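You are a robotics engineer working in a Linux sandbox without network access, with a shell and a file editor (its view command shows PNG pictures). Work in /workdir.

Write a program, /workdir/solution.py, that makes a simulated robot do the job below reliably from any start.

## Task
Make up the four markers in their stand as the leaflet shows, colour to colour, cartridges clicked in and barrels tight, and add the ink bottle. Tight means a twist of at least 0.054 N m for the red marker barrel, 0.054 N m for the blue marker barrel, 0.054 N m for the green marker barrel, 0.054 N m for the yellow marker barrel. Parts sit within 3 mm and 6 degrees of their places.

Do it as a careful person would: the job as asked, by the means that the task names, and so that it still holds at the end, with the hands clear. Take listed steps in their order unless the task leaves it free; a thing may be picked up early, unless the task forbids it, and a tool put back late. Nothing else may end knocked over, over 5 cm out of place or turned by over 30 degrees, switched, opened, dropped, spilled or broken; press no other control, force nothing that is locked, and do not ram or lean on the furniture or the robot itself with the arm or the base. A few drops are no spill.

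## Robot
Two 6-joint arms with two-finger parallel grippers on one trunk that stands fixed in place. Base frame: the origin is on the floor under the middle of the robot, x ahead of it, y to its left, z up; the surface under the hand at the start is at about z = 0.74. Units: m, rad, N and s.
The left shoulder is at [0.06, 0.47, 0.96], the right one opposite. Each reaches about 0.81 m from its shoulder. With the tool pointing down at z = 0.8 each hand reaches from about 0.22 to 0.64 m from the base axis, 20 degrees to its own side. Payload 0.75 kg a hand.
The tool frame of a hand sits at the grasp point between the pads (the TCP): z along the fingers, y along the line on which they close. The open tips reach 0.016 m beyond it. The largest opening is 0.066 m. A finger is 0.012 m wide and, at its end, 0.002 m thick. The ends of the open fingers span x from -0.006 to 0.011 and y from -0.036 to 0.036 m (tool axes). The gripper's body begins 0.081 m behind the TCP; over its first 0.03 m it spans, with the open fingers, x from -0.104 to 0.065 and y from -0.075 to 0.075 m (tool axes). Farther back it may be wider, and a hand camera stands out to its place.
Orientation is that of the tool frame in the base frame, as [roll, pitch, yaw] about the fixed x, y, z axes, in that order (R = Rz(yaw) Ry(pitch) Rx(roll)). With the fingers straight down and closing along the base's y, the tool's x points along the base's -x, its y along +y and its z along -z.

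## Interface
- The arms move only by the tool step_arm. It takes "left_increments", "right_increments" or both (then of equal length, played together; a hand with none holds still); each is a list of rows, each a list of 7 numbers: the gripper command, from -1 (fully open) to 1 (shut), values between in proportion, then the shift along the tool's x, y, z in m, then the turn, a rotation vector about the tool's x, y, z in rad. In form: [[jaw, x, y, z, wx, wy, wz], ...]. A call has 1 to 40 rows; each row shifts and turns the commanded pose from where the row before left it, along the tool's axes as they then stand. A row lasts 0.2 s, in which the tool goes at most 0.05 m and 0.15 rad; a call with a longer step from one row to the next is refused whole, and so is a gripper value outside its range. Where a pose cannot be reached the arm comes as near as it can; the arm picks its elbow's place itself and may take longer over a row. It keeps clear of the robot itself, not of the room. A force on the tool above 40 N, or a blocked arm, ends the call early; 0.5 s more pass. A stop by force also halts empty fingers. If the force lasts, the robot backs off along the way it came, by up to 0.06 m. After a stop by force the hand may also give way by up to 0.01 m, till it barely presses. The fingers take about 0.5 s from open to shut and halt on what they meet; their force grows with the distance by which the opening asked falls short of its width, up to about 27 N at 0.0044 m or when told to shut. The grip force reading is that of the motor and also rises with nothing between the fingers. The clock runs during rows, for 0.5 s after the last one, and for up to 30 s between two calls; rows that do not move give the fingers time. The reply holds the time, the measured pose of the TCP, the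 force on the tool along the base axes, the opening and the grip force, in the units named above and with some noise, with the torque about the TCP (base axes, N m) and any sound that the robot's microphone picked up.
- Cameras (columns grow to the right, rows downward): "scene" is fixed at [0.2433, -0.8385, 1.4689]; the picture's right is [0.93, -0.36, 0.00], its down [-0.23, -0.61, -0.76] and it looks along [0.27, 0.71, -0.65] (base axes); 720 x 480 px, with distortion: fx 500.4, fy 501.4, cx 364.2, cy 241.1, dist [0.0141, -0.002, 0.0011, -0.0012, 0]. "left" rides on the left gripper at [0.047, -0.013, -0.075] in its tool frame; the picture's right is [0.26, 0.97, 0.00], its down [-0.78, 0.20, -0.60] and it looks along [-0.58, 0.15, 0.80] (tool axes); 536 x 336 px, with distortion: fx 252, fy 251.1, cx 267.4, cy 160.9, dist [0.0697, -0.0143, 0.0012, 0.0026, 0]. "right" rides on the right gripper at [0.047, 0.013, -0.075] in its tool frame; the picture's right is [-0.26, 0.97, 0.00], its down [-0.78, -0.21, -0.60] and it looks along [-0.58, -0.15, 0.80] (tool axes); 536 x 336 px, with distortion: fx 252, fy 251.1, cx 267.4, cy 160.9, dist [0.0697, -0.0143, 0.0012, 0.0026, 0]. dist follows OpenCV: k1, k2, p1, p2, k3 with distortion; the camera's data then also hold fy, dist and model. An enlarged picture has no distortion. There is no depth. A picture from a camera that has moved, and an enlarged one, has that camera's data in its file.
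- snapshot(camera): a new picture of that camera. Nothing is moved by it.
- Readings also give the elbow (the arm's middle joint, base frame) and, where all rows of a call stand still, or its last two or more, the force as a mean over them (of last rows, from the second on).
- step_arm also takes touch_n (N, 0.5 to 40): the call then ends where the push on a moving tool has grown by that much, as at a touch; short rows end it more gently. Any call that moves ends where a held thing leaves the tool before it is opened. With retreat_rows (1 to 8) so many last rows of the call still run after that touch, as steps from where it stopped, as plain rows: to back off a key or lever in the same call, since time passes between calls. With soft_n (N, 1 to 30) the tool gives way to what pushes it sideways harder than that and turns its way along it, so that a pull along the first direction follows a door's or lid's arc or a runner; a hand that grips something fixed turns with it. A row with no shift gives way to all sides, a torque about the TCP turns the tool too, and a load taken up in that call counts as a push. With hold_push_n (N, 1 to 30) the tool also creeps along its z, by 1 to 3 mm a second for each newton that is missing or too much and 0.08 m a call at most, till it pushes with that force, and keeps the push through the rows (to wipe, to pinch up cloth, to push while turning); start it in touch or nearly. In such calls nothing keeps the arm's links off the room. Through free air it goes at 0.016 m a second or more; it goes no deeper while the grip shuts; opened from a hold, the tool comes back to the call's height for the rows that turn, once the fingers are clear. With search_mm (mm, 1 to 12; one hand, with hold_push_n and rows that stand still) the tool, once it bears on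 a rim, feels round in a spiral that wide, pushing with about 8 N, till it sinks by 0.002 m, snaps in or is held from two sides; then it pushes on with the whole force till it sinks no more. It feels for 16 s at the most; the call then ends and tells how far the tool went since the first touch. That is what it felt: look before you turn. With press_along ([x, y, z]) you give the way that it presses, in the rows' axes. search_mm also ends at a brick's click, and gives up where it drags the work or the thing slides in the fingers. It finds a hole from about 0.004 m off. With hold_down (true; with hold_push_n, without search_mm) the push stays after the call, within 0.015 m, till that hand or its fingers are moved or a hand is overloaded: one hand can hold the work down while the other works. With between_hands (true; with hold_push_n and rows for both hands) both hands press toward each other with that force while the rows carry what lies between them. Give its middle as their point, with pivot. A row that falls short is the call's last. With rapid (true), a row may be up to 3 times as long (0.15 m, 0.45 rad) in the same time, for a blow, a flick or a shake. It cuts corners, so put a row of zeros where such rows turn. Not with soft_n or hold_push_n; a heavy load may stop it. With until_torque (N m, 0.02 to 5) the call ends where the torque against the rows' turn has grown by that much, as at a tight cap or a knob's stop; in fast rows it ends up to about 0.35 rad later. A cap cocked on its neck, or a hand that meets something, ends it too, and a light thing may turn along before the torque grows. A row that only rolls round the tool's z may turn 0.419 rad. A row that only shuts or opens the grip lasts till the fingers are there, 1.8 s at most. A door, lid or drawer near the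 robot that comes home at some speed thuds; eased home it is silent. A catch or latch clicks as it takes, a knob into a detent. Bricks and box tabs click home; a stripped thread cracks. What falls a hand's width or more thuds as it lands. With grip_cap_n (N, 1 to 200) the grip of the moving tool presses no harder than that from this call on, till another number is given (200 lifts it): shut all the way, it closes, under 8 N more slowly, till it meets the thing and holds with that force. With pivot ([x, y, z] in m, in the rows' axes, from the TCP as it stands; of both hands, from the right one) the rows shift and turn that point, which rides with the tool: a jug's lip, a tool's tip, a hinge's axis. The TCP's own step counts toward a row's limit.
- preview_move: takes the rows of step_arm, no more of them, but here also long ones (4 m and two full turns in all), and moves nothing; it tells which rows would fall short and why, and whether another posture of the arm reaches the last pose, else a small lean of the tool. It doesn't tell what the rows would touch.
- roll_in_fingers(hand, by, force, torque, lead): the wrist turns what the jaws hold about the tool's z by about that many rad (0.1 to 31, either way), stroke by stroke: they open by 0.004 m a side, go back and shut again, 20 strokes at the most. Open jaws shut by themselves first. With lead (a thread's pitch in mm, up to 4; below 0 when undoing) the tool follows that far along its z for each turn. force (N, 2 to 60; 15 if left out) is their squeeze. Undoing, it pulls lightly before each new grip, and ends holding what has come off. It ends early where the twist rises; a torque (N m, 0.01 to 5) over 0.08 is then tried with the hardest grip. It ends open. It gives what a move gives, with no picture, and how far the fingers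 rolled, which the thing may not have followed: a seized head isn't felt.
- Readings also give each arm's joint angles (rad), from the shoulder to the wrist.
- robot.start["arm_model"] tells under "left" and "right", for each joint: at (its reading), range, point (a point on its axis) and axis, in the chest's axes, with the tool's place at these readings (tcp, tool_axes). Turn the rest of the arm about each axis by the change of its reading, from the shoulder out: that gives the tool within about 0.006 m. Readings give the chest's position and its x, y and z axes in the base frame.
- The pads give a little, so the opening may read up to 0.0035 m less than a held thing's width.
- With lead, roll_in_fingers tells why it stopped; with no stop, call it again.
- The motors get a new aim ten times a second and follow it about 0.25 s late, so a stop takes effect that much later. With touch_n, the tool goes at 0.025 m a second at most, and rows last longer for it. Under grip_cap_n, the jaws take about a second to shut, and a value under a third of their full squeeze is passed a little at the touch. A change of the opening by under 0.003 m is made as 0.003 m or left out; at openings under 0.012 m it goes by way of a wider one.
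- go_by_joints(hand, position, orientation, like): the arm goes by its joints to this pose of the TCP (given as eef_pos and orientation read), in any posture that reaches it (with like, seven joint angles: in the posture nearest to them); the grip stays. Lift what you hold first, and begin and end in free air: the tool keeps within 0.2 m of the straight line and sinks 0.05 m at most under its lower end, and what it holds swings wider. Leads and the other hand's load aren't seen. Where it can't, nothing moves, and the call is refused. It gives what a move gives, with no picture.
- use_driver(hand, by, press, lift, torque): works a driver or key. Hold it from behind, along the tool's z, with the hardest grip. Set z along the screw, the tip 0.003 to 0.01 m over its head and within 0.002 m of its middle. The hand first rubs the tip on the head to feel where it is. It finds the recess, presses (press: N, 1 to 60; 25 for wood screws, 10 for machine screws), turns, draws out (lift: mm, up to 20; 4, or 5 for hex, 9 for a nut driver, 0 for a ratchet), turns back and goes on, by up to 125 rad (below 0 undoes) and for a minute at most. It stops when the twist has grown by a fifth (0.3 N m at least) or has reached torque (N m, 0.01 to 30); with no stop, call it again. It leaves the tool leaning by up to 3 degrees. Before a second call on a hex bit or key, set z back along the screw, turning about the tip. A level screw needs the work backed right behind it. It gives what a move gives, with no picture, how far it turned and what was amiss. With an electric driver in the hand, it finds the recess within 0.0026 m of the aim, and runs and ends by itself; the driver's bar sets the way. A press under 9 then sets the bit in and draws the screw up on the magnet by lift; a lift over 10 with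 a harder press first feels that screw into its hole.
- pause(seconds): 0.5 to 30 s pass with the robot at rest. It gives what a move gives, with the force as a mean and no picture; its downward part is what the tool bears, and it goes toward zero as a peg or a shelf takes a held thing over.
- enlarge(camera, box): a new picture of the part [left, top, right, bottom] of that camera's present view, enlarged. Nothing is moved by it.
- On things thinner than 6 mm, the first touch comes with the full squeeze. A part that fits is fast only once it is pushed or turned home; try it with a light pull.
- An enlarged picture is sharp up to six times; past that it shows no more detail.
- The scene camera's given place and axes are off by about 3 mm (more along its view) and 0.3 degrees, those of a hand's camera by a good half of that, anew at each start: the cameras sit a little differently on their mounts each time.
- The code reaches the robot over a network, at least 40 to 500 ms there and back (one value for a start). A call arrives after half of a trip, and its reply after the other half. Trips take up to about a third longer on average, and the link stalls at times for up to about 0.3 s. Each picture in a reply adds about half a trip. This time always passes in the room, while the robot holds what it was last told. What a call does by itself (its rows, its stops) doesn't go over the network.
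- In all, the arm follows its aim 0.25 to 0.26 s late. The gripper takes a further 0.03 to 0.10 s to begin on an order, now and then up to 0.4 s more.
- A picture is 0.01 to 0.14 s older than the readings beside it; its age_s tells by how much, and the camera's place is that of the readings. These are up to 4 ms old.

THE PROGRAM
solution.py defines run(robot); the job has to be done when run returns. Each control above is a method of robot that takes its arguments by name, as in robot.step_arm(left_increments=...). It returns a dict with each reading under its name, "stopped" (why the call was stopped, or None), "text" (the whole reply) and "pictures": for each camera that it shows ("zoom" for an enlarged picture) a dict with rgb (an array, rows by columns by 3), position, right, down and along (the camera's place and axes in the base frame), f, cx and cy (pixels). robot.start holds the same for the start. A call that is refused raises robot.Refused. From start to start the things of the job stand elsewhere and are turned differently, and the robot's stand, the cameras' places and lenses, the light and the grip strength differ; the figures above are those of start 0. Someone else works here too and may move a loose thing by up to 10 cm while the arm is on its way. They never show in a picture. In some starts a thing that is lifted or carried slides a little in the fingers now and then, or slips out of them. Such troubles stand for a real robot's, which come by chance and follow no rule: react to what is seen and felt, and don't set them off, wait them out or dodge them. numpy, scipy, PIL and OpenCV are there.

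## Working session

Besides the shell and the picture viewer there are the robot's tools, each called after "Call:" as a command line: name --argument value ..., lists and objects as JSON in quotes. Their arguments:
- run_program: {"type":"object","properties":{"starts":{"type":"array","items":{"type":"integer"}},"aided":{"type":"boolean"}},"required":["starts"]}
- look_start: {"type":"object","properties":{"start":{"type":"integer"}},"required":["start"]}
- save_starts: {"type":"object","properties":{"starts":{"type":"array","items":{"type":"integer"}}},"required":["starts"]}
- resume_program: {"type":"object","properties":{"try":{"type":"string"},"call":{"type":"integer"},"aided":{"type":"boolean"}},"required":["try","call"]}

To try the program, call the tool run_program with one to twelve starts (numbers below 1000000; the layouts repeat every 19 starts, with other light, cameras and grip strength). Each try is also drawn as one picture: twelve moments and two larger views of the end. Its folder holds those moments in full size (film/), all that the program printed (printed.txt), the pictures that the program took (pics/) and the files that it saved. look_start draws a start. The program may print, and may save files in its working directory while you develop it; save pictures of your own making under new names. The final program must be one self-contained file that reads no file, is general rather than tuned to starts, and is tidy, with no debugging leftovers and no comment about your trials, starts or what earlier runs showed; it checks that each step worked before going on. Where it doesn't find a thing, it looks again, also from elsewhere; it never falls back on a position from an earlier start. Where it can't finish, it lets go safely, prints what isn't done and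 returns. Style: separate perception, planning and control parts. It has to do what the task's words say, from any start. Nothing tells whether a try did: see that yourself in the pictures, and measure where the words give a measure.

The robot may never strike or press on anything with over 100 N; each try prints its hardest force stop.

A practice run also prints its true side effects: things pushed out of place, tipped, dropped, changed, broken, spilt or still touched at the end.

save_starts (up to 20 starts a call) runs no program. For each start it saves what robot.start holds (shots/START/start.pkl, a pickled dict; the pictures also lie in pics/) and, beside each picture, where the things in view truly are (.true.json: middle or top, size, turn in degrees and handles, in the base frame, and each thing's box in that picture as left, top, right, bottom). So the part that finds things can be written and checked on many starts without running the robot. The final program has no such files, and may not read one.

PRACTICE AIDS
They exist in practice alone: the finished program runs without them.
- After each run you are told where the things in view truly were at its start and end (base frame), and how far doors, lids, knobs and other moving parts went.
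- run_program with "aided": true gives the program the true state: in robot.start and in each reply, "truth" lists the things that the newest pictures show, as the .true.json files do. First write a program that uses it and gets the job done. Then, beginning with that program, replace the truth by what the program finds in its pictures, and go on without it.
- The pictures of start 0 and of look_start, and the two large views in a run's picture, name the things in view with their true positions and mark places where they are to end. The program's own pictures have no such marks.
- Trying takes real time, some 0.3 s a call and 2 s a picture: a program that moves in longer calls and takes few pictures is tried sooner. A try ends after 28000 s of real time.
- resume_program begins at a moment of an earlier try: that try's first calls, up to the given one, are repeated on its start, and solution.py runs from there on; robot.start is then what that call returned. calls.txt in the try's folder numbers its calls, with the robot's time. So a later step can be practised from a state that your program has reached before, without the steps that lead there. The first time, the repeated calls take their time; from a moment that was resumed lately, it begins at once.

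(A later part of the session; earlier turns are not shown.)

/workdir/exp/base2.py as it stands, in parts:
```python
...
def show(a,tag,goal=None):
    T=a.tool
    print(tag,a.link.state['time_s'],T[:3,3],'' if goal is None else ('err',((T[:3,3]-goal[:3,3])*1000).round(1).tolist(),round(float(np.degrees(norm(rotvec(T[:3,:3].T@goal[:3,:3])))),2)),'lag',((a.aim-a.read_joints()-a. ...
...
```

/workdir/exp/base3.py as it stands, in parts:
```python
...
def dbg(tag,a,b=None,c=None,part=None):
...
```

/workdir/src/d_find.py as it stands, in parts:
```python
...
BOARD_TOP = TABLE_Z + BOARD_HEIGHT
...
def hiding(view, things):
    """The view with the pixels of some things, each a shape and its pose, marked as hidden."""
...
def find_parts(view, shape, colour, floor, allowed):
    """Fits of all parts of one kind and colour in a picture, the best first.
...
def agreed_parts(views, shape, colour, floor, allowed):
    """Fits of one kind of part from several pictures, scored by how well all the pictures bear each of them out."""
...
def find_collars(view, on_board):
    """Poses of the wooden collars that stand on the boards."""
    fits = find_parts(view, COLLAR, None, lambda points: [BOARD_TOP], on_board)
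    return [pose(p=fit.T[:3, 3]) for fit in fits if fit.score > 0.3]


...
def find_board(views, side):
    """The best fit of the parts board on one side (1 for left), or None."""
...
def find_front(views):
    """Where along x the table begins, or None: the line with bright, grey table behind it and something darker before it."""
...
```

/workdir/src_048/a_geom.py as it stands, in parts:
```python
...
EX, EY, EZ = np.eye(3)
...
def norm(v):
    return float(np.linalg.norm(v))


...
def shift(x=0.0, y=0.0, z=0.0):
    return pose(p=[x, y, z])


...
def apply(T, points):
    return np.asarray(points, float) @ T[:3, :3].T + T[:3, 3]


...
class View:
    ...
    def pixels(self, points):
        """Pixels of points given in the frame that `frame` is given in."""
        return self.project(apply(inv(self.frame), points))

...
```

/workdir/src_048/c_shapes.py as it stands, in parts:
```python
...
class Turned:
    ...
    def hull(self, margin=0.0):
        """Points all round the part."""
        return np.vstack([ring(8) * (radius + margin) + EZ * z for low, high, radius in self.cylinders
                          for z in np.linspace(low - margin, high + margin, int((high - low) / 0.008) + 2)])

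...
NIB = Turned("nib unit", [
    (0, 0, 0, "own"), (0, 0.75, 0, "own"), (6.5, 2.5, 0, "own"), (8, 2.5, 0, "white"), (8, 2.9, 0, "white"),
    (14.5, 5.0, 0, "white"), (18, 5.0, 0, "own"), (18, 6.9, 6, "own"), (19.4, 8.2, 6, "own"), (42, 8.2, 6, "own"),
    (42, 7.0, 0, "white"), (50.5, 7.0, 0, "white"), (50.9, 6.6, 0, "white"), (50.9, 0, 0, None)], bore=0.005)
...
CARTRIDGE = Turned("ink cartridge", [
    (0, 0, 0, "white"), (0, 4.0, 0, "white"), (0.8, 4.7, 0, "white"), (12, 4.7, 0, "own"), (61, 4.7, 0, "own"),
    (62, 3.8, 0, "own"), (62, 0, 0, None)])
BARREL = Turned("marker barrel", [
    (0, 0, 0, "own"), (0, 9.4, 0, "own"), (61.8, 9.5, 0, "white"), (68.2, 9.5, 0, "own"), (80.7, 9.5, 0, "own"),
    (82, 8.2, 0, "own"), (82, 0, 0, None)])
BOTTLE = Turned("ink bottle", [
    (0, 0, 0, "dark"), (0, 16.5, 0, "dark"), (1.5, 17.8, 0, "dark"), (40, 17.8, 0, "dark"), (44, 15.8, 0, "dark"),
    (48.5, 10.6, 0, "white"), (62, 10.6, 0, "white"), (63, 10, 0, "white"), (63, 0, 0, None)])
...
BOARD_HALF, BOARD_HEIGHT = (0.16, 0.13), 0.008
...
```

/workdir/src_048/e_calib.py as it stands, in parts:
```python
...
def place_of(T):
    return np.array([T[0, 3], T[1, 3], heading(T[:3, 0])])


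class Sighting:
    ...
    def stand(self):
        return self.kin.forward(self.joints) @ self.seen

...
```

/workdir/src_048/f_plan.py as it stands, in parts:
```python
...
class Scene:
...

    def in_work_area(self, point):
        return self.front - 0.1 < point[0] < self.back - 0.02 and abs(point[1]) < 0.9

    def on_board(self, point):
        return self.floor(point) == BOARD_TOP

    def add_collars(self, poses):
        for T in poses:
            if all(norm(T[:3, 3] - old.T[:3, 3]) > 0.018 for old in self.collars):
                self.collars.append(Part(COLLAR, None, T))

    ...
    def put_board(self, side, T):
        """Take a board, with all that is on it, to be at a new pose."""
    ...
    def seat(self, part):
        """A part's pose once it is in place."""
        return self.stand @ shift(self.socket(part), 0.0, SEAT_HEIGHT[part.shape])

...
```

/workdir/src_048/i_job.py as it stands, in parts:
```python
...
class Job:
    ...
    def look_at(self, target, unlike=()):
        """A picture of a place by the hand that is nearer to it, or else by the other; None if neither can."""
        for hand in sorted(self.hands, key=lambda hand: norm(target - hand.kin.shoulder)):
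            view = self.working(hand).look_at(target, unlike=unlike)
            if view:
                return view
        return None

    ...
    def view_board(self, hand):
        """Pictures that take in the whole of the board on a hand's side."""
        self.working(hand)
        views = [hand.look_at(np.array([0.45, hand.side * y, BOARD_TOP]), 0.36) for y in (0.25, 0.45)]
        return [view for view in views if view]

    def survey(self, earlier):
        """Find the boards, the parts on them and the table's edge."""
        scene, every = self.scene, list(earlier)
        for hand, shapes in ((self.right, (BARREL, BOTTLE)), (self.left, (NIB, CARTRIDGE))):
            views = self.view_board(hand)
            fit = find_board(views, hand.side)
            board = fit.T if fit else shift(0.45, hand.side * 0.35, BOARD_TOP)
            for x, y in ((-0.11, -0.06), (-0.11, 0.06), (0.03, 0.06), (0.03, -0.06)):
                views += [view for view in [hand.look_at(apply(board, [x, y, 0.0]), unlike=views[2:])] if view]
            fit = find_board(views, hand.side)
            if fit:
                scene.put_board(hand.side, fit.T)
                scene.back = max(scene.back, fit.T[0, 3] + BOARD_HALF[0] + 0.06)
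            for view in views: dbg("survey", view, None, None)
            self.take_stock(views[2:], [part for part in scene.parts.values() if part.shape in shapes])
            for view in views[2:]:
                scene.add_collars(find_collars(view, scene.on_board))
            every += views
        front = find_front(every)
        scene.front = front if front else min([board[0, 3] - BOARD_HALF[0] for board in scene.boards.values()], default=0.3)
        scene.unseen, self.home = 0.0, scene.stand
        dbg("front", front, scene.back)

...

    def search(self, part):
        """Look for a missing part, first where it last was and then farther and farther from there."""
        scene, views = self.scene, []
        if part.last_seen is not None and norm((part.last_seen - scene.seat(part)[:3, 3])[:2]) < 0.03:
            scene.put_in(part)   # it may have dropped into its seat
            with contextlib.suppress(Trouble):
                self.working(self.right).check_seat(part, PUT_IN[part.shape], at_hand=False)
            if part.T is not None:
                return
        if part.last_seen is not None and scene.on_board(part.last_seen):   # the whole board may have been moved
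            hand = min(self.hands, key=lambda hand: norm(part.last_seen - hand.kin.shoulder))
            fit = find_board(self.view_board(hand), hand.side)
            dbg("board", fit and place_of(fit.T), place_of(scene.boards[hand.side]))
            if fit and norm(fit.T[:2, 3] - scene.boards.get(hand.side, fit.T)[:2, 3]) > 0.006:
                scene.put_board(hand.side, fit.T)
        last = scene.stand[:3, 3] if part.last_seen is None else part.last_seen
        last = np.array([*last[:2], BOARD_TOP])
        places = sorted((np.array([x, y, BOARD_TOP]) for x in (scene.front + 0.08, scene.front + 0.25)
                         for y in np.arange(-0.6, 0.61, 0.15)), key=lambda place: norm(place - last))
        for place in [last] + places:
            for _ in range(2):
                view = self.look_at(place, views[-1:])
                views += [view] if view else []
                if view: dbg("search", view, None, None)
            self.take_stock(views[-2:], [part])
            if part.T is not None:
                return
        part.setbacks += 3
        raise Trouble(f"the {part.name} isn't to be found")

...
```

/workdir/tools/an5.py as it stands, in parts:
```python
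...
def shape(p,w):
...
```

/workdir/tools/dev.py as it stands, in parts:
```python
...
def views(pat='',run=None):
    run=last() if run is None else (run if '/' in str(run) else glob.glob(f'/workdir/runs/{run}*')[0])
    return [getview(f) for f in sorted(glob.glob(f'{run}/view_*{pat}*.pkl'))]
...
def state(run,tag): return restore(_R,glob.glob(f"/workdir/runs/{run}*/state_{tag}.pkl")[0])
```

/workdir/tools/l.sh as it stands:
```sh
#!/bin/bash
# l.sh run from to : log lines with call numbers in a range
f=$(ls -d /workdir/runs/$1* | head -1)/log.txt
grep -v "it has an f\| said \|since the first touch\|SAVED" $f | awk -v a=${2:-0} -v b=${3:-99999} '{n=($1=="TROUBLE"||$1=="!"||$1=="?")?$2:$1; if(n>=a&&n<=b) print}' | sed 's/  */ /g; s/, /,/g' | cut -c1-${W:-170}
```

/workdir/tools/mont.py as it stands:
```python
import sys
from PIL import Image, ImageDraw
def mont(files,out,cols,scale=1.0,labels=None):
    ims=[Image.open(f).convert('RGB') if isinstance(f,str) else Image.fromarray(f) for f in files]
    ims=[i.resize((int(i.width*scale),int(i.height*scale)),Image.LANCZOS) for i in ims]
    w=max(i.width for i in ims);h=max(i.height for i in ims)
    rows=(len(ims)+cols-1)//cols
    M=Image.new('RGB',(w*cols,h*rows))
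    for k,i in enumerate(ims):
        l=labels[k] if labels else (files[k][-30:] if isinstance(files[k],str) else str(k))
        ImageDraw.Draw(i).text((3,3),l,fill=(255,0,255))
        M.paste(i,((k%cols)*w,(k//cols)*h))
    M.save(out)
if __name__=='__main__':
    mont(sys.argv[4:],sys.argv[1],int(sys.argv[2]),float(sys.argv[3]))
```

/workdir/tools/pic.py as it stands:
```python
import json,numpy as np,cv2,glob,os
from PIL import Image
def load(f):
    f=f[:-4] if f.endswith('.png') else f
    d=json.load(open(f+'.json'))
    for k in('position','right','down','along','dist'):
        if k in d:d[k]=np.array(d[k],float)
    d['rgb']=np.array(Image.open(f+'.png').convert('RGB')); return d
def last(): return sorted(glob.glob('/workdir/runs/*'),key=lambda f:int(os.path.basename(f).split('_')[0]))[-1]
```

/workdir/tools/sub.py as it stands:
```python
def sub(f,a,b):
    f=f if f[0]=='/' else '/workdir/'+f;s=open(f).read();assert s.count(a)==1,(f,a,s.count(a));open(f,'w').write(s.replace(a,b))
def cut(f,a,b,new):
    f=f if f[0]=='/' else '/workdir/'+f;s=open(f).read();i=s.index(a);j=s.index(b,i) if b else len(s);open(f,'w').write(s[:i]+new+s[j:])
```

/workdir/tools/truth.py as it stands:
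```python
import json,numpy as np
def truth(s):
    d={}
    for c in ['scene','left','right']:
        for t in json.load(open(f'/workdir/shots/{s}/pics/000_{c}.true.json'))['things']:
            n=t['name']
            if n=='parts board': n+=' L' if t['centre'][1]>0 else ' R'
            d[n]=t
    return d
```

```bash
cd /workdir && grep -n "TROUBLE" runs/048_start31/log.txt; n=$(grep "TROUBLE" runs/048_start31/log.txt | head -1 | awk '{print $2}'); tools/l.sh 048_start31 $((n-45)) $((n+75)) | cut -c1-160; grep stock runs/048_start31/log.txt | head -14
```

```text
182:TROUBLE 633 trouble Trouble('there is no way to take the green ink cartridge') ['advance', 'fetch']
187:TROUBLE 670 trouble Trouble("the green ink cartridge isn't where it was") ['advance', 'fetch', 'inspect']
 594 take l [0.0,-0.7,0.2] lag [1,-23,-8,-2,0,4] w 0.025
 595 shut l [0.5,-1.0,2.4] lag [1,-19,-8,-4,0,5] w 0.0079
 596 lifted l [-0.8,0.0,-1.3] lag [1,-22,-10,-4,3,9] w 0.0079
 597 held v107 ([0.5,-5.3,0.8,-0.2,-0.3,-0.0],0.95,76) ([0.51,0.122,0.815],-92.0,1)
 599 stand v108 ([0.5,0.9,-0.2,0.0,-0.1,-0.3],0.9,157) 
 601 held v109 ([-0.1,0.3,-0.1,1.2,0.6,-0.0],0.96,79) ([0.351,-0.181,0.851],-72.0,1)
 603 stand v110 ([-0.3,-1.0,-0.2,0.1,0.0,-0.2],0.99,112) 
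 612 probe l [1.0,-0.4,1.8] lag [-2,27,-2,2,-3,-9] w 0.0079
 617 stand v111 ([0.7,-0.9,-0.6,0.4,-0.1,0.4],0.81,197) 
 618 seat v112 ([0.3,0.3,-0.7,4.0,-0.7,-0.0],0.97,83) ([-0.3,1.0,1.0],1.0,0)
 622 stand v113 ([-0.6,1.2,1.3,0.1,-0.0,0.0],0.99,157) 
 626 above r [0.4,0.6,-0.1] lag [-3,17,3,0,10,-9] w 0.0214
 628 push 6 r [-0.2,0.1,-1.0] lag [0,27,14,-1,0,1] w 0.0084
 629 push 10 r [-0.7,-0.2,-1.0] lag [0,37,14,1,6,-1] w 0.0084
 ! 630 heard snap
 630 push 14 r [-1.3,-0.8,-1.9] lag [0,41,19,1,4,0] w 0.0084
633 done red ink cartridge ([-0.3,1.0,-0.0],1.0,0) 948.5 cpu 81
TROUBLE 633 trouble Trouble('there is no way to take the green ink cartridge') ['advance','fetch']
 639 locate v114 ([-0.4,0.2,1.1,0.9,0.3,0.1],0.99,294) (([0.44,-0.123,0.76],35.0,0),array([ 0.4345,-0.1234,0.6079]))
 643 board [ 0.4665 -0.503 0.1385] [ 0.4666 -0.5032 0.1369]
 667 stock green ink cartridge 0.23 [ 0.349 -0.426 0.752] lying [-160. -490. -27.]
 670 inspect v127 ([1.9,-3.9,41.0,-87.5,-25.0,-24.8],0.51,30) ([0.509,0.064,0.779],-92.0,0)
TROUBLE 670 trouble Trouble("the green ink cartridge isn't where it was") ['advance','fetch','inspect']
 676 locate v128 ([-0.2,0.2,1.0,0.8,0.3,0.0],0.99,295) (([0.44,-0.123,0.76],35.0,0),array([ 0.4343,-0.1233,0.6081]))
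 680 board [ 0.4665 -0.5029 0.1385] [ 0.4666 -0.5032 0.1369]
  48 stock yellow marker barrel 0.56 [ 0.368 -0.539  0.789] up [-6. -3.  0.]
  48 stock blue marker barrel 0.51 [ 0.44  -0.435  0.789] up [-6.  1.  0.]
  48 stock green marker barrel 0.46 [ 0.357 -0.446  0.789] up [-5.  1.  0.]
  48 stock red marker barrel 0.43 [ 0.452 -0.525  0.789] up [-6.  0.  0.]
  48 stock ink bottle 0.42 [ 0.52  -0.495  0.78 ] up [-4. -1.  0.]
  61 stock blue ink cartridge 0.77 [0.506 0.239 0.779] up [-7.  1.  0.]
  61 stock yellow ink cartridge 0.76 [0.506 0.181 0.779] up [-5.  1.  0.]
  61 stock red ink cartridge 0.7 [0.501 0.126 0.778] up [-8.  3. -1.]
  61 stock green nib unit 0.52 [0.411 0.173 0.756] lying [-6.  0.  0.]
  61 stock blue nib unit 0.38 [0.38  0.093 0.756] lying [-5.  0.  0.]
  61 stock red nib unit 0.36 [0.334 0.095 0.756] lying [-4.  0.  0.]
  61 stock yellow nib unit 0.25 [0.259 0.181 0.748] lying [-3.  2.  0.]
  477 stock green ink cartridge 0.22 [ 0.362 -0.471  0.75 ] lying [-145. -536.  -29.]
  667 stock green ink cartridge 0.23 [ 0.349 -0.426  0.752] lying [-160. -490.  -27.]
```

```bash
cd /workdir && cat src/d_find.py
```

```text
# ======================================================================
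# Perception: finding the things in pictures
# ======================================================================

TABLE_Z = 0.740
STAND_TOP = TABLE_Z + STAND_HEIGHT
BOARD_TOP = TABLE_Z + BOARD_HEIGHT
LOOSE = np.array([0.05, 0.05, 0.05, 0.3, 0.3, 0.3])


def material_map(view, material):
    if material not in view.maps:
        view.maps[material] = likeness(cv2.GaussianBlur(view.rgb, (0, 0), 0.7), material, view.white) * (1 - view.hidden)
    return view.maps[material]


def patches(view, material, least=5):
    """Pixel lists of the connected patches of a material, the largest first."""
    mask = material_map(view, material) > 0.5
    _, labels, stats, _ = cv2.connectedComponentsWithStats(mask.astype(np.uint8))
    order = [k for k in np.argsort(-stats[:, cv2.CC_STAT_AREA]) if k and stats[k, cv2.CC_STAT_AREA] >= least]
    return [np.argwhere(labels == k)[:, ::-1].astype(float) for k in order[:12]]


def surface_score(view, points, material):
    """Mean likeness of the picture to a material at some points; those out of sight count as unlike."""
    pixels = view.pixels(points)
    return float(np.mean(view.sample(pixels, material_map(view, material)) * view.inside(pixels)))


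def find_stand(view, filled=()):
    """The stand's best fit in a picture, found by its row of coloured labels, or None."""
    eye = view.frame[:3, 3]
    spots = {colour: [view.on_plane(patch.mean(0), STAND_TOP) for patch in patches(view, colour)] for colour in COLOURS}
    wood = np.array([[x, y, 0] for x in np.linspace(-0.13, 0.13, 6) for y in (-0.012, 0.03)])
    guesses = []
    for first, second in itertools.combinations(COLOURS, 2):
        for a, b in itertools.product(spots[first], spots[second]):
            scale = (SOCKET_X[second] - SOCKET_X[first]) / (norm(b - a) + 1e-9)
            if 0.75 < scale < 1.35:
                T = pose(rot(EZ * heading(b - a)), eye + (a - eye) * scale) @ shift(-SOCKET_X[first], -LABEL_Y)
                score = sum(surface_score(view, apply(T, [[x, LABEL_Y, 0]]), colour) for colour, x in SOCKET_X.items())
                guesses.append((score * surface_score(view, apply(T, wood), "wood"), T))
    guesses.sort(key=lambda guess: -guess[0])
    fits = [fit_outline([view], lambda e: stand_outline(e, filled), T, LOOSE, (12, 8, 5, 3, 2))
            for score, T in guesses[:3] if score > 0.5]
    fits = [fit for fit in fits if fit.support > 0.5 and fit.count > 80 and fit.T[2, 2] > 0.95]
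    return max(fits, key=lambda fit: fit.support * fit.count, default=None)


def hiding(view, things):
    """The view with the pixels of some things, each a shape and its pose, marked as hidden."""
    view = copy.copy(view)
    view.hidden, view.maps = view.hidden.copy(), {}
    for shape, T in things:
        points = apply(inv(view.frame) @ T, shape.hull(0.0007))
        if points[:, 2].min() > 0.01:
            pixels = np.clip(view.project(points), -4000, 4000)
            cv2.fillConvexPoly(view.hidden, cv2.convexHull(np.round(pixels).astype(np.int32)), 1.0)
    return view


def lying(centre, azimuth, shape):
    """Pose of a part that lies with its middle at `centre` and its top end toward an azimuth."""
    up = flat(azimuth)
    return pose(np.column_stack([np.cross(EZ, up), EZ, up]), centre - up * shape.length / 2)


def slide_outline(view, outline, T, reach, normal=EZ):
    """Slide a posed outline over the picture to where its materials lie inside it and not outside.

    Returns the score (up to 1) and the pose, moved in the plane of the given normal.
    """
    points, tangents, inward, materials, weights = outline.arrays()
    if not len(points):
        return 0.0, T
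    points, origin = apply(T, points), T[:3, 3]
    pixels = view.pixels(points)
    along = unit(view.pixels(points + 1e-4 * tangents @ T[:3, :3].T) - pixels)
    normals = np.column_stack([-along[:, 1], along[:, 0]])
    normals *= np.sign(np.sum(normals * (view.pixels(points + 1e-4 * inward @ T[:3, :3].T) - pixels), 1))[:, None]
    per_metre = view.focal[0] / norm(origin - view.frame[:3, 3])
    steps = np.arange(-reach, reach + 1e-6, 0.0015) * per_metre
    slides = np.stack(np.meshgrid(steps, steps), -1).reshape(-1, 1, 2)
    weights = weights * np.where(materials == "white", 0.3, 1.0) * (materials != "crease")
    score = np.zeros(len(slides))
    for material in set(materials) - {"shade", "crease"}:
        rows, image = materials == material, material_map(view, material)
        for sign in (1, -1):
            probes = slides + pixels[rows] + sign * max(0.0014 * per_metre, 1.8) * normals[rows]
            score += sign * (view.sample(probes, image) * view.inside(probes)) @ weights[rows]
    best = np.argmax(score)
    middle = points.mean(0)
    move = view.on_plane(view.pixels(middle) + slides[best, 0], middle @ normal, normal) - middle
    return score[best] / (np.sum(weights) + 1e-9), pose(p=move) @ T


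def resting_poses(shape, view, pixel, floor):
    """The ways a part may stand or lie so that its coloured middle shows at a pixel."""
    middle = 0.6 * shape.length if shape in (NIB, CARTRIDGE) else 0.45 * shape.length
    for level in (TABLE_Z, BOARD_TOP, STAND_TOP):
        foot, centre = view.on_plane(pixel, level + middle) - EZ * middle, view.on_plane(pixel, level + shape.radius)
        if level in floor(foot + 0.015 * ring(4)) and (level < STAND_TOP or shape in (BARREL, BOTTLE)) and shape is not NIB:
            yield pose(p=foot)
        if level in floor(centre + 0.015 * ring(4)) and shape is not COLLAR:
            for azimuth in np.arange(24) * math.pi / 12:
                yield lying(centre - flat(azimuth) * (middle - shape.length / 2), azimuth, shape)


def seen_span(shape, T):
    """The heights of a loose part that show: a standing cartridge has its foot in a collar."""
    return (COLLAR.length + 0.002 if shape is CARTRIDGE and T[2, 2] > 0.8 else -1.0), 1.0


def fit_part(views, shape, colour, T, spread=(0.004, 0.003, 0.1), reach=0.004, span=None):
    """Fit a part near a pose; `spread` gives the doubt of its level place, of its height and of its lean."""
    span = seen_span(shape, T) if span is None else span
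    pixels = reach * max(view.focal[0] / norm(view.frame[:3, 3] - T[:3, 3]) for view in views)
    shifts = np.sqrt(np.square(T[:3, :3]).T @ np.square([spread[0], spread[0], spread[1]]))
    return fit_outline(views, lambda eye: shape.outline(eye, colour, span), T, [*shifts, *[spread[2]] * 3],
                       np.maximum(np.array([1.0, 0.5, 0.25, 0.0]) * pixels, [4, 3, 3, 2]))


def merit_of(fit, usual):
    """How convincing a fit is, if about a `usual` number of its outline's points should show."""
    return fit.support * min(1.0, fit.tried / max(usual, 1)) - 0.2 * fit.rms


def refit_part(view, shape, colour, T, spread, reach=0.004, span=None, jolt=0.003):
    """Fit a part near a pose; as long as that isn't convincing, try again from a little to every side."""
    best = fit_part([view], shape, colour, T, spread, reach, span)
    usual = best.tried
    for _ in range(3):
        if merit_of(best, usual) > 0.83:
            break
        start = best.T if best.support > 0.4 else T
        fits = [fit_part([view], shape, colour, start @ pose(p=jolt * way), spread, reach, span)
                for way in np.vstack([np.eye(3), -np.eye(3), 2 * EZ, -2 * EZ])]
        other = max(fits, key=lambda fit: merit_of(fit, usual))
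        if merit_of(other, usual) < merit_of(best, usual) + 0.025:
            break
        best = other
    return best


def find_parts(view, shape, colour, floor, allowed):
    """Fits of all parts of one kind and colour in a picture, the best first.

    `floor(points)` gives the heights of what lies under points, `allowed(point)` whether a part may be there.
    """
    material = {BOTTLE: "dark", COLLAR: "pale wood"}.get(shape, colour)
    eye, fits = view.frame[:3, 3], []
    for patch in patches(view, material):
        pixel = patch.mean(0)
        place = view.on_plane(pixel, BOARD_TOP + shape.radius)
        area = len(patch) * (norm(place - eye) / view.focal[0]) ** 2 / (2 * shape.radius * shape.length)
        if not 0.08 < area < 5:
            continue
        guesses = sorted((slide_outline(view, shape.outline(apply(inv(T), eye), colour, seen_span(shape, T)), T, 0.015)
                          for T in resting_poses(shape, view, pixel, floor) if allowed(T[:3, 3])),
                         key=lambda guess: -guess[0])
        for score, T in guesses[:3]:
            if score > max(0.3, 0.75 * guesses[0][0]):
                fit = fit_part([view], shape, colour, T, (0.01, 0.004, 0.12))
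                fit.score = score * fit.support
                if fit.support > 0.45 and fit.count > 15:
                    fits.append(fit)
    distinct = []
    for fit in sorted(fits, key=lambda fit: -fit.score):
        middle = EZ * shape.length / 2
        if all(norm(apply(fit.T, middle) - apply(other.T, middle)) > 0.015 for other in distinct):
            distinct.append(fit)
    return distinct


def agreed_parts(views, shape, colour, floor, allowed):
    """Fits of one kind of part from several pictures, scored by how well all the pictures bear each of them out."""
    fits = sorted((fit for view in views for fit in find_parts(view, shape, colour, floor, allowed)),
                  key=lambda fit: -fit.score)[:6]
    for fit in fits:
        checks = [fit_part([view], shape, colour, fit.T, (0.002, 0.001, 0.03), 0.003) for view in views]
        seen = [check.support for check in checks if check.tried > 0.6 * fit.tried]
        fit.score *= np.mean(seen + [0.5])
    return sorted(fits, key=lambda fit: -fit.score)


def find_collars(view, on_board):
    """Poses of the wooden collars that stand on the boards."""
    fits = find_parts(view, COLLAR, None, lambda points: [BOARD_TOP], on_board)
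    return [pose(p=fit.T[:3, 3]) for fit in fits if fit.score > 0.3]


def find_held(view, shape, colour, grasp):
    """The best fit of a part that the fingers should hold in a given grasp, though it may have slid or rolled."""
    eye, expected = view.frame[:3, 3], view.tool @ grasp
    fits = [refit_part(view, shape, colour, expected, (0.002, 0.002, 0.04), 0.003, (-1, 1))]
    usual = fits[0].tried
    if merit_of(fits[0], usual) < 0.68:
        guesses = []
        for lean in (0.0, -0.12, 0.12, -0.25, 0.25, -0.4, 0.4):
            T = view.tool @ pose(p=PAD) @ pose(rot(EY * lean)) @ pose(p=-PAD) @ grasp
            normal = unit(np.cross(T[:3, 2], view.tool[:3, 1]))
            normal = normal * np.sign(normal @ (eye - T[:3, 3]))
            for along in (-0.006, 0.0, 0.006):
                moved = T @ shift(z=along)
                guesses.append((slide_outline(view, shape.outline(apply(inv(moved), eye), colour), moved, 0.009, normal),
                                0.1 * abs(lean)))
        guesses.sort(key=lambda guess: guess[1] - guess[0][0])
        rolls = np.radians([0, 15, 30, -15] if shape is NIB else [0])
        others = [fit_part([view], shape, colour, turned(T, roll), (0.003, 0.003, 0.1), 0.003, (-1, 1))
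                  for T in [expected] + [guess[0][1] for guess in guesses[:5]] for roll in rolls]
        others.sort(key=lambda fit: -merit_of(fit, usual))
        fits += [refit_part(view, shape, colour, fit.T, (0.003, 0.003, 0.1), 0.003, (-1, 1)) for fit in others[:2]]
    for fit in fits:
        between = abs(apply(inv(view.tool) @ fit.T, EZ * shape.length / 2)[1])
        beside = norm(apply(inv(fit.T) @ view.tool, PAD)[:2])
        slid = max(norm(apply(fit.T, end) - apply(expected, end)) for end in (0 * EZ, shape.length * EZ))
        fit.score = merit_of(fit, usual) - 50 * (max(0.0, between - 0.002) + max(0.0, beside - 0.006)) - 4 * slid
    best = max(fits, key=lambda fit: fit.score)
    roll = heading((inv(expected) @ best.T)[:3, 0])
    best.T = turned(best.T, (wrap(roll, math.pi / 3) if shape is NIB else 0.0) - roll)
    return best


def find_offered(view, shape, colour, T):
    """The best fit of a part that the other hand holds out at about a pose."""
    eye, spread = view.frame[:3, 3], (0.002, 0.002, 0.015)
    fits = [refit_part(view, shape, colour, T, spread, span=(-1, 1))]
    if fits[0].support < 0.65:
        _, moved = slide_outline(view, shape.outline(apply(inv(T), eye), colour), T, 0.018, unit(eye - T[:3, 3]))
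        fits.append(refit_part(view, shape, colour, moved, spread, span=(-1, 1)))
    return max(fits, key=lambda fit: fit.support)


def find_board(views, side):
    """The best fit of the parts board on one side (1 for left), or None."""
    points = np.vstack([np.zeros((0, 3))] + [view.on_plane(patch[::7], BOARD_TOP) for view in views
                                             for patch in patches(view, "mat", 400)])
    points = points[(np.abs(points[:, 0] - 0.46) < 0.3) & (np.abs(points[:, 1] - side * 0.35) < 0.45)]
    if len(points) < 100:
        return None
    cells = np.zeros((90, 120), np.float32)
    corner = np.array([0.01, side * 0.35 - 0.6, BOARD_TOP])
    cells[tuple(((points - corner)[:, :2] / 0.01).astype(int).T)] = 1
    guesses = []
    for yaw in np.radians(np.arange(-40, 41, 5)):
        grid = np.abs((np.stack(np.mgrid[-22:23, -22:23], -1) * 0.01) @ rot(EZ * yaw)[:2, :2])
        score = cv2.filter2D(cells, -1, np.all(grid < BOARD_HALF, -1).astype(np.float32), borderType=cv2.BORDER_CONSTANT)
        middle = np.argwhere(score > score.max() - 0.5).mean(0)
        guesses.append((score.max(), pose(rot(EZ * yaw), corner + np.append(middle + 0.5, 0) * 0.01)))
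    fits = [fit_outline(views, board_outline, T, [0.03, 0.03, 0.003, 0.01, 0.01, 0.15], (20, 10, 5, 3))
            for _, T in sorted(guesses, key=lambda guess: -guess[0])[:3]]
    best = max(fits, key=lambda fit: fit.count)
    return best if best.support > 0.35 else None


def find_front(views):
    """Where along x the table begins, or None: the line with bright, grey table behind it and something darker before it."""
    xs, ys = np.arange(0.10, 0.42, 0.004), np.arange(-0.4, 0.25, 0.01)
    grid = np.stack([*np.meshgrid(xs, ys, indexing="ij"), np.full((len(xs), len(ys)), TABLE_Z)], -1)
    edge, seen = np.zeros(len(xs) - 4), np.zeros(len(xs) - 4)
    for view in views:
        pixels = view.pixels(grid)
        ahead = apply(inv(view.frame), grid)[..., 2] > 0.05
        shown = ahead & view.inside(pixels) & (view.sample(pixels, view.hidden) < 0.5)
        rgb = view.sample(pixels)
        light, table = rgb.mean(-1), likeness(rgb, "white", view.white) > 0.8
        shown = shown[4:] & shown[:-4]
        edge += np.sum(shown & table[4:] & (light[4:] > 1.25 * light[:-4]), 1)
        seen += shown.sum(1)
    share = np.convolve(edge / (seen + 20), np.ones(3) / 3, "same")
    return xs[np.argmax(share) + 2] if share.max() > 0.3 else None
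```

```bash
cd /workdir && cat tools/dev.py; cat tools/mm.py; ls runs/048_start31 | grep -i "survey\|search" ; tools/l.sh 048_start31 670 730 | cut -c1-160; grep -h "stock" runs/04[58]_start*/log.txt | awk '{print $6}' | sort -n | head -30 | tr '\n' ' '
```

```text
import sys,pickle,glob,os
sys.path.insert(0,'/workdir/tools')
from pic import load,last,Image
from mont import mont
from truth import truth
import numpy as np
np.set_printoptions(precision=4,suppress=True,linewidth=200)
for _f in sorted(glob.glob('/workdir/src/[a-z]_*.py')): exec(compile(open(_f).read(),_f,'exec'))
def rpose(r,h): return pose(Rotation.from_euler('xyz',r[h+'_orientation']).as_matrix(),r[h+'_eef_pos'])
def rq(r,h): return np.array(r[h+'_joint angles'])[[0,1,3,4,5,6]]
def draw(view,shape,T,reach=3,scale=1):
    im=cv2.resize(view.rgb.astype(np.uint8),None,fx=scale,fy=scale,interpolation=cv2.INTER_CUBIC)
    m=measure_outline(view,shape,T,reach)
    if m is None: return im
    for p,n,o,q in zip(m['pixels'],m['normals'],m['offsets'],m['quality']):
        c=(0,255,0) if q>.2 and abs(o)<1 else (255,255,0) if q>.2 else (255,0,255)
        x=(p+.5)*scale-.5; cv2.circle(im,(int(round(x[0]*8)),int(round(x[1]*8))),6,c,-1,shift=3)
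    return im
def groups(view,shape,T,reach=3,acc=None):
    m=measure_outline(view,shape,T,reach)
    mm=1000*np.linalg.norm(apply(inv(view.frame)@T,m['points']),axis=1)/view.focal[0]
    out={}
    for t in sorted(set(m['tags'])):
        k=(m['tags']==t)&(m['quality']>.2)
        if k.sum()>1:
            out[t]=round(float(np.median(m['offsets'][k]*mm[k])),2)
            if acc is not None: acc.setdefault(t,[]).append(out[t])
    return out
def getview(f):
    tag,d,x=pickle.load(open(f,'rb'));v=View.__new__(View);v.__dict__.update(d);v.rgb=v.rgb.astype(np.float32)
    if v.hidden is not None: v.hidden=v.hidden.astype(np.float32)
    v.maps={};v.tag=tag;v.x=x;v.file=f;return v
def views(pat='',run=None):
    run=last() if run is None else (run if '/' in str(run) else glob.glob(f'/workdir/runs/{run}*')[0])
    return [getview(f) for f in sorted(glob.glob(f'{run}/view_*{pat}*.pkl'))]
def u8(v): return v.rgb.astype(np.uint8)
def rectify(v,o,u,w,ur,wr,k,grid=10,gamma=1):
    U,W=np.meshgrid(np.arange(ur[0],ur[1],1/k),np.arange(wr[1],wr[0],-1/k))
    P=np.asarray(o)+U[...,None]*np.asarray(u)/1000+W[...,None]*np.asarray(w)/1000
    im=(255*(v.sample(v.pixels(P))/255)**gamma).astype(np.uint8).copy();g=im.copy()
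    for a in range(int(np.ceil(ur[0]/grid))*grid,ur[1],grid):
        x=int((a-ur[0])*k);cv2.line(g,(x,0),(x,9999),(255,0,255),1);cv2.putText(im,str(a),(x+1,10),0,.33,(255,0,255))
    for a in range(int(np.ceil(wr[0]/grid))*grid,wr[1],grid):
        y=int((wr[1]-a)*k);cv2.line(g,(0,y),(9999,y),(255,0,255),1);cv2.putText(im,str(a),(0,y-1),0,.33,(255,0,255))
    return cv2.addWeighted(im,.72,g,.28,0)
def mm(T): return (untwist(T)*[1000,1000,1000,57.3,57.3,57.3]).round(1)
exec(open('/workdir/exp/base3.py').read())
class _R: start=None
def state(run,tag): return restore(_R,glob.glob(f"/workdir/runs/{run}*/state_{tag}.pkl")[0])
exec(open('/workdir/tools/dev.py').read())
ims=[]
for a in sys.argv[1:]:
    r,ns=a.split(':')
    for n in ns.split(','):
        v=getview(glob.glob(f'/workdir/runs/{r}/view_{int(n):03d}_*.pkl')[0])
        K={k.kind:k for k in(NIB,CARTRIDGE,BARREL,BOTTLE)}.get(v.x.get('kind'));T=v.x.get('T')
        im=u8(v) if T is None or os.environ.get('RAW') else draw(v,(lambda e:K.outline(e,v.x['colour'])) if K else stand_outline,T)
        im=cv2.resize(im,(536,336),interpolation=cv2.INTER_AREA);cv2.putText(im,f'{r[4:]} {n} {v.tag}',(4,14),0,.5,(255,0,255),1);ims.append(im)
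mont(ims,'v/a.png',min(3,len(ims)),float(os.environ.get('SC',.8)))
state_survey.pkl
view_015_survey.pkl
view_016_survey.pkl
view_017_survey.pkl
view_018_survey.pkl
view_019_survey.pkl
view_020_survey.pkl
view_021_survey.pkl
view_022_survey.pkl
view_023_survey.pkl
view_024_survey.pkl
view_025_survey.pkl
view_026_survey.pkl
view_084_search.pkl
view_085_search.pkl
view_086_search.pkl
view_087_search.pkl
view_088_search.pkl
view_089_search.pkl
view_115_search.pkl
view_116_search.pkl
view_117_search.pkl
view_118_search.pkl
view_119_search.pkl
view_120_search.pkl
view_121_search.pkl
view_122_search.pkl
view_123_search.pkl
view_124_search.pkl
view_125_search.pkl
view_126_search.pkl
view_129_search.pkl
view_130_search.pkl
view_131_search.pkl
view_132_search.pkl
view_133_search.pkl
view_134_search.pkl
view_135_search.pkl
view_136_search.pkl
view_137_search.pkl
view_138_search.pkl
view_139_search.pkl
view_140_search.pkl
view_141_search.pkl
view_142_search.pkl
view_143_search.pkl
view_144_search.pkl
view_145_search.pkl
view_146_search.pkl
view_147_search.pkl
view_148_search.pkl
 670 inspect v127 ([1.9,-3.9,41.0,-87.5,-25.0,-24.8],0.51,30) ([0.509,0.064,0.779],-92.0,0)
TROUBLE 670 trouble Trouble("the green ink cartridge isn't where it was") ['advance','fetch','inspect']
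 676 locate v128 ([-0.2,0.2,1.0,0.8,0.3,0.0],0.99,295) (([0.44,-0.123,0.76],35.0,0),array([ 0.4343,-0.1233,0.6081]))
 680 board [ 0.4665 -0.5029 0.1385] [ 0.4666 -0.5032 0.1369]
 720 stock green ink cartridge 0.83 [0.505 0.065 0.778] up [-4. 1. -1.]
 723 inspect v149 ([1.7,1.3,-0.2,-0.4,0.1,0.0],1.0,58) ([0.509,0.064,0.779],-92.0,0)
723 pick green ink cartridge R merit 2.1 tilt 42 open 25 1087.9
 728 take r [-0.6,0.3,-1.1] lag [-2,-25,-6,-2,-3,-5] w 0.0259
 729 shut r [0.1,0.1,-0.3] lag [-3,-25,-5,6,-4,-10] w 0.0079
 730 lifted r [-0.9,-1.0,-4.0] lag [-3,-23,-14,7,10,-8] w 0.0079
[ [ [ [ [ [ [ [ [ [ [ [ [ [ [ [ [ [ [ [ 0.21 0.22 0.23 0.23 0.25 0.26 0.28 0.28 0.28 0.3 
```

```bash
cd /workdir && RAW=1 SC=0.9 python3 tools/mm.py 048_start31:21,22,23,24,25,26,88,89,127; cat > /tmp/t.py <<'E'
exec(open('/workdir/tools/dev.py').read())
job=state('048_start31','survey');sc=job.scene
print(place_of(sc.stand),{k:place_of(v) for k,v in sc.boards.items()})
vs=views('survey','048_start31')[8:]
for v in vs:
    print(v.file[-22:],v.pixels(np.array([0.505,0.065,0.785])),[(round(f.score,2),f.T[:3,3].round(3),round(f.T[2,2],1)) for f in find_parts(v,CARTRIDGE,'green',sc.floor,sc.in_work_area)])
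for f in agreed_parts(vs,CARTRIDGE,'green',sc.floor,sc.in_work_area): print(f.score,f.T[:3,3])
E
python3 /tmp/t.py
```

```text
[ 0.5817 -0.1789  1.734 ] {-1.0: array([ 0.4666, -0.5032,  0.1369]), 1.0: array([ 0.4499,  0.1556, -0.0283])}
31/view_023_survey.pkl [ 76.3545 102.0277] [(np.float64(0.25), array([0.408, 0.176, 0.748]), np.float64(1.0))]
31/view_024_survey.pkl [ 46.6134 112.9251] [(np.float64(0.17), array([0.427, 0.198, 0.753]), np.float64(0.0))]
31/view_025_survey.pkl [291.7664 -84.4935] [(np.float64(0.32), array([0.425, 0.19 , 0.748]), np.float64(1.0))]
31/view_026_survey.pkl [255.301   63.2702] [(np.float64(0.21), array([0.433, 0.16 , 0.748]), np.float64(1.0))]
0.06877871151011306 [0.4077 0.1756 0.748 ]
0.06737016122294183 [0.4253 0.1898 0.7482]
0.06718902476837826 [0.427  0.198  0.7529]
0.05017793983910753 [0.4331 0.1603 0.7479]
```

View /workdir/v/a.png

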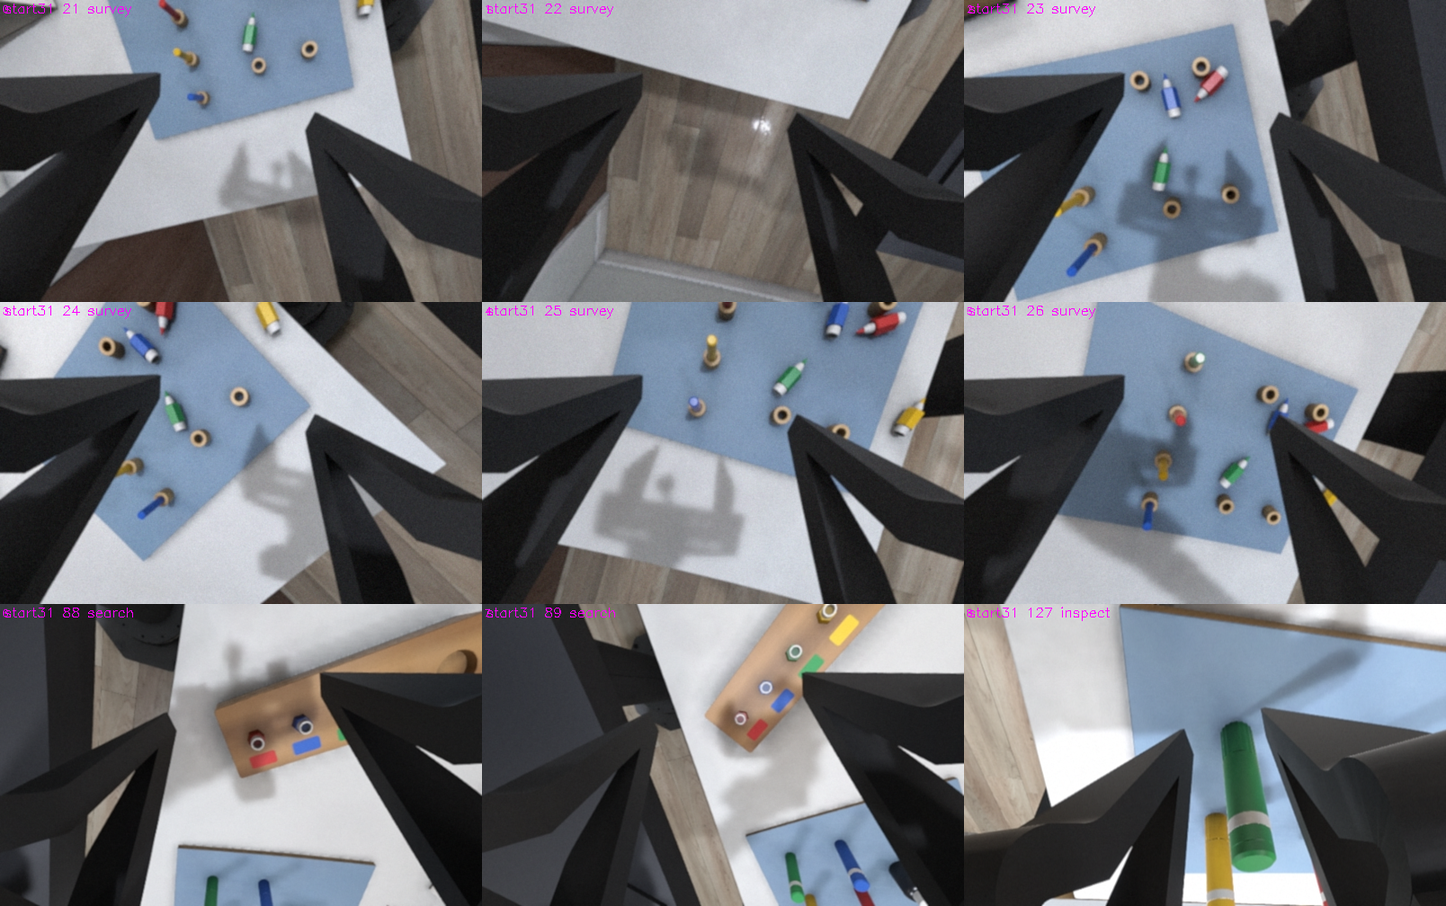

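```bash
cd /workdir && cp -r src src_049 && python3 - <<'E'
exec(open('/workdir/tools/sub.py').read())
cut('src/i_job.py','    def survey(self, earlier):','    def search(self, part):','''    def survey_board(self, hand, shapes):
        """Find the board on a hand's side and the parts on it, from lower viewpoints too if some don't show."""
        scene, views, close = self.scene, self.view_board(hand), []
        parts = [part for part in scene.parts.values() if part.shape in shapes]
        fit = find_board(views, hand.side)
        board = fit.T if fit else shift(0.45, hand.side * 0.35, BOARD_TOP)
        for slant in (0.0, 0.6, 0.9):
            for x, y in ((-0.11, -0.06), (-0.11, 0.06), (0.03, 0.06), (0.03, -0.06)):
                close += [view for view in [hand.look_at(apply(board, [x, y, 0.0]), unlike=close, slant=slant)] if view]
            fit = find_board(views + close, hand.side)
            if fit:
                board, scene.back = fit.T, max(scene.back, fit.T[0, 3] + BOARD_HALF[0] + 0.06)
                scene.put_board(hand.side, board)
            self.take_stock(close[-6:], parts)
            if all(part.T is not None for part in parts):
                break
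        for view in views + close: dbg("survey", view, None, None)
        for part in parts:
            part.last_seen = board[:3, 3]
        for view in close:
            scene.add_collars(find_collars(view, scene.on_board))
        return views + close

    def survey(self, earlier):
        """Find the boards, the parts on them and the table's edge."""
        scene = self.scene
        views = earlier + self.survey_board(self.right, (BARREL, BOTTLE)) + self.survey_board(self.left, (NIB, CARTRIDGE))
        front = find_front(views)
        scene.front = front if front else min([board[0, 3] - BOARD_HALF[0] for board in scene.boards.values()], default=0.3)
        scene.unseen, self.home = 0.0, scene.stand
        dbg("front", front, scene.back)

    def take_stock(self, views, parts):
        """Place each of some parts that is missing where the pictures show it best and no other part is."""
        scene, found = self.scene, []
        for part in parts:
            if part.T is None:
                rest = [hiding(view, [(other.shape, other.T) for other in scene.alike(part)], 0.004) for view in views]
                found += [(fit, part) for fit in agreed_parts(rest, part.shape, part.colour, scene.floor, scene.in_work_area)]
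        for fit, part in sorted(found, key=lambda pair: -pair[0].score):
            middle = apply(fit.T, EZ * part.shape.length / 2)
            if part.T is None and fit.score > 0.2 and all(norm(other.middle - middle) > 0.03 for other in scene.alike(part)):
                scene.rest(part, fit.T)
                dbg("stock", part, fit.score)

''')
sub('src/i_job.py','''            hand = min(self.hands, key=lambda hand: norm(part.last_seen - hand.kin.shoulder))
''','''            side = min(scene.boards, key=lambda side: norm(part.last_seen - scene.boards[side][:3, 3]))
            hand = self.left if side > 0 else self.right
''')
sub('src/i_job.py',"scene.boards.get(hand.side, fit.T)[:2, 3]","scene.boards[side][:2, 3]")
sub('src/d_find.py','def hiding(view, things):','def hiding(view, things, margin=0.0007):')
sub('src/d_find.py','shape.hull(0.0007))','shape.hull(margin))')
sub('src/f_plan.py','''    def in_work_area(self, point):''','''    def alike(self, part):
        """The other parts of the same colour whose places are known."""
        return [other for other in self.parts.values()
                if other.colour == part.colour and other is not part and other.T is not None]

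    def in_work_area(self, point):''')
E
grep -n "last_seen" src/*.py
```

```text
src/f_plan.py:54:        self.last_seen, self.setbacks = None, 0
src/f_plan.py:57:        self.last_seen, self.T, self.in_stand, self.done = self.middle, None, False, False
src/f_plan.py:132:                where = part.last_seen if part.T is None else part.middle
src/f_plan.py:134:                    part.T, part.last_seen = None if part.T is None else move @ part.T, apply(move, where)
src/h_hand.py:149:            self.held.last_seen, self.held = apply(self.arm.tool, PAD), None
src/i_job.py:112:            part.last_seen = board[:3, 3]
src/i_job.py:142:        if part.last_seen is not None and norm((part.last_seen - scene.seat(part)[:3, 3])[:2]) < 0.03:
src/i_job.py:148:        if part.last_seen is not None and scene.on_board(part.last_seen):   # the whole board may have been moved
src/i_job.py:149:            side = min(scene.boards, key=lambda side: norm(part.last_seen - scene.boards[side][:3, 3]))
src/i_job.py:155:        last = scene.stand[:3, 3] if part.last_seen is None else part.last_seen
```

```bash
cd /workdir && python3 - <<'E'
exec(open('/workdir/tools/sub.py').read())
sub('src/i_job.py',"if part.last_seen is not None and norm((part.last_seen - scene.seat(part)[:3, 3])[:2]) < 0.03:","if norm((part.last_seen - scene.seat(part)[:3, 3])[:2]) < 0.03:")
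sub('src/i_job.py',"if part.last_seen is not None and scene.on_board(part.last_seen):","if scene.on_board(part.last_seen):")
sub('src/i_job.py','''        last = scene.stand[:3, 3] if part.last_seen is None else part.last_seen
        last = np.array([*last[:2], BOARD_TOP])
''','''        last = np.array([*part.last_seen[:2], BOARD_TOP])
''')
E
grep SAVED runs/048_start31/log.txt | head -6
cat > /tmp/t.py <<'E'
exec(open('/workdir/tools/dev.py').read())
def dbg(*a): print('   ',a[0],getattr(a[1],'name',''),a[2] if len(a)>2 else '')
job=state('048_start31','red_nib_unit');sc=job.scene
vs=views('search','048_start31')
p=sc.parts[CARTRIDGE,'green']
for i in range(0,len(vs),2):
    p.T=None
    rest=[hiding(v,[(o.shape,o.T) for o in sc.alike(p)],0.004) for v in vs[i:i+2]]
    print(vs[i].file[-20:],[[(round(f.score,2),f.T[:3,3].round(2).tolist()) for f in agreed_parts(w,CARTRIDGE,'green',sc.floor,sc.in_work_area)[:2]] for w in (vs[i:i+2],rest)])
E
python3 /tmp/t.py
```

```text
SAVED survey call 61 127.3
SAVED green_nib_unit call 240 380.1
SAVED blue_nib_unit call 323 497.9
SAVED yellow_nib_unit call 382 583.2
SAVED red_nib_unit call 464 704.9
SAVED yellow_ink_cartridge call 531 802.4
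/view_084_search.pkl [[], []]
/view_086_search.pkl [[(np.float64(0.15), [0.37, -0.42, 0.75])], []]
/view_088_search.pkl [[(np.float64(0.22), [0.36, -0.5, 0.75]), (np.float64(0.22), [0.36, -0.44, 0.75])], []]
/view_115_search.pkl [[(np.float64(0.14), [0.35, -0.45, 0.75]), (np.float64(0.12), [0.35, -0.44, 0.75])], []]
/view_117_search.pkl [[(np.float64(0.13), [0.35, -0.45, 0.75]), (np.float64(0.12), [0.35, -0.46, 0.75])], []]
/view_119_search.pkl [[(np.float64(0.2), [0.34, -0.44, 0.75])], []]
/view_121_search.pkl [[(np.float64(0.15), [0.35, -0.46, 0.75]), (np.float64(0.12), [0.36, -0.4, 0.75])], []]
/view_123_search.pkl [[(np.float64(0.17), [0.36, -0.43, 0.75])], []]
/view_125_search.pkl [[(np.float64(0.34), [0.37, -0.46, 0.75]), (np.float64(0.23), [0.33, -0.4, 0.75])], []]
/view_129_search.pkl [[(np.float64(0.18), [0.37, -0.44, 0.75]), (np.float64(0.12), [0.36, -0.46, 0.75])], []]
/view_131_search.pkl [[(np.float64(0.12), [0.35, -0.46, 0.75]), (np.float64(0.09), [0.37, -0.44, 0.75])], []]
/view_133_search.pkl [[(np.float64(0.18), [0.35, -0.43, 0.75]), (np.float64(0.17), [0.36, -0.47, 0.75])], []]
/view_135_search.pkl [[(np.float64(0.09), [0.37, -0.44, 0.75]), (np.float64(0.08), [0.35, -0.44, 0.75])], []]
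/view_137_search.pkl [[(np.float64(0.14), [0.35, -0.46, 0.75]), (np.float64(0.13), [0.36, -0.4, 0.75])], []]
/view_139_search.pkl [[(np.float64(0.19), [0.37, -0.44, 0.75]), (np.float64(0.15), [0.32, -0.49, 0.75])], []]
/view_141_search.pkl [[(np.float64(0.18), [0.37, -0.46, 0.75]), (np.float64(0.11), [0.37, -0.45, 0.75])], []]
/view_143_search.pkl [[(np.float64(0.08), [0.43, -0.11, 0.74])], []]
/view_145_search.pkl [[], []]
/view_147_search.pkl [[(np.float64(0.83), [0.51, 0.06, 0.75]), (np.float64(0.48), [0.5, 0.06, 0.75])], [(np.float64(0.83), [0.51, 0.06, 0.75]), (np.float64(0.48), [0.5, 0.06, 0.75])]]
```

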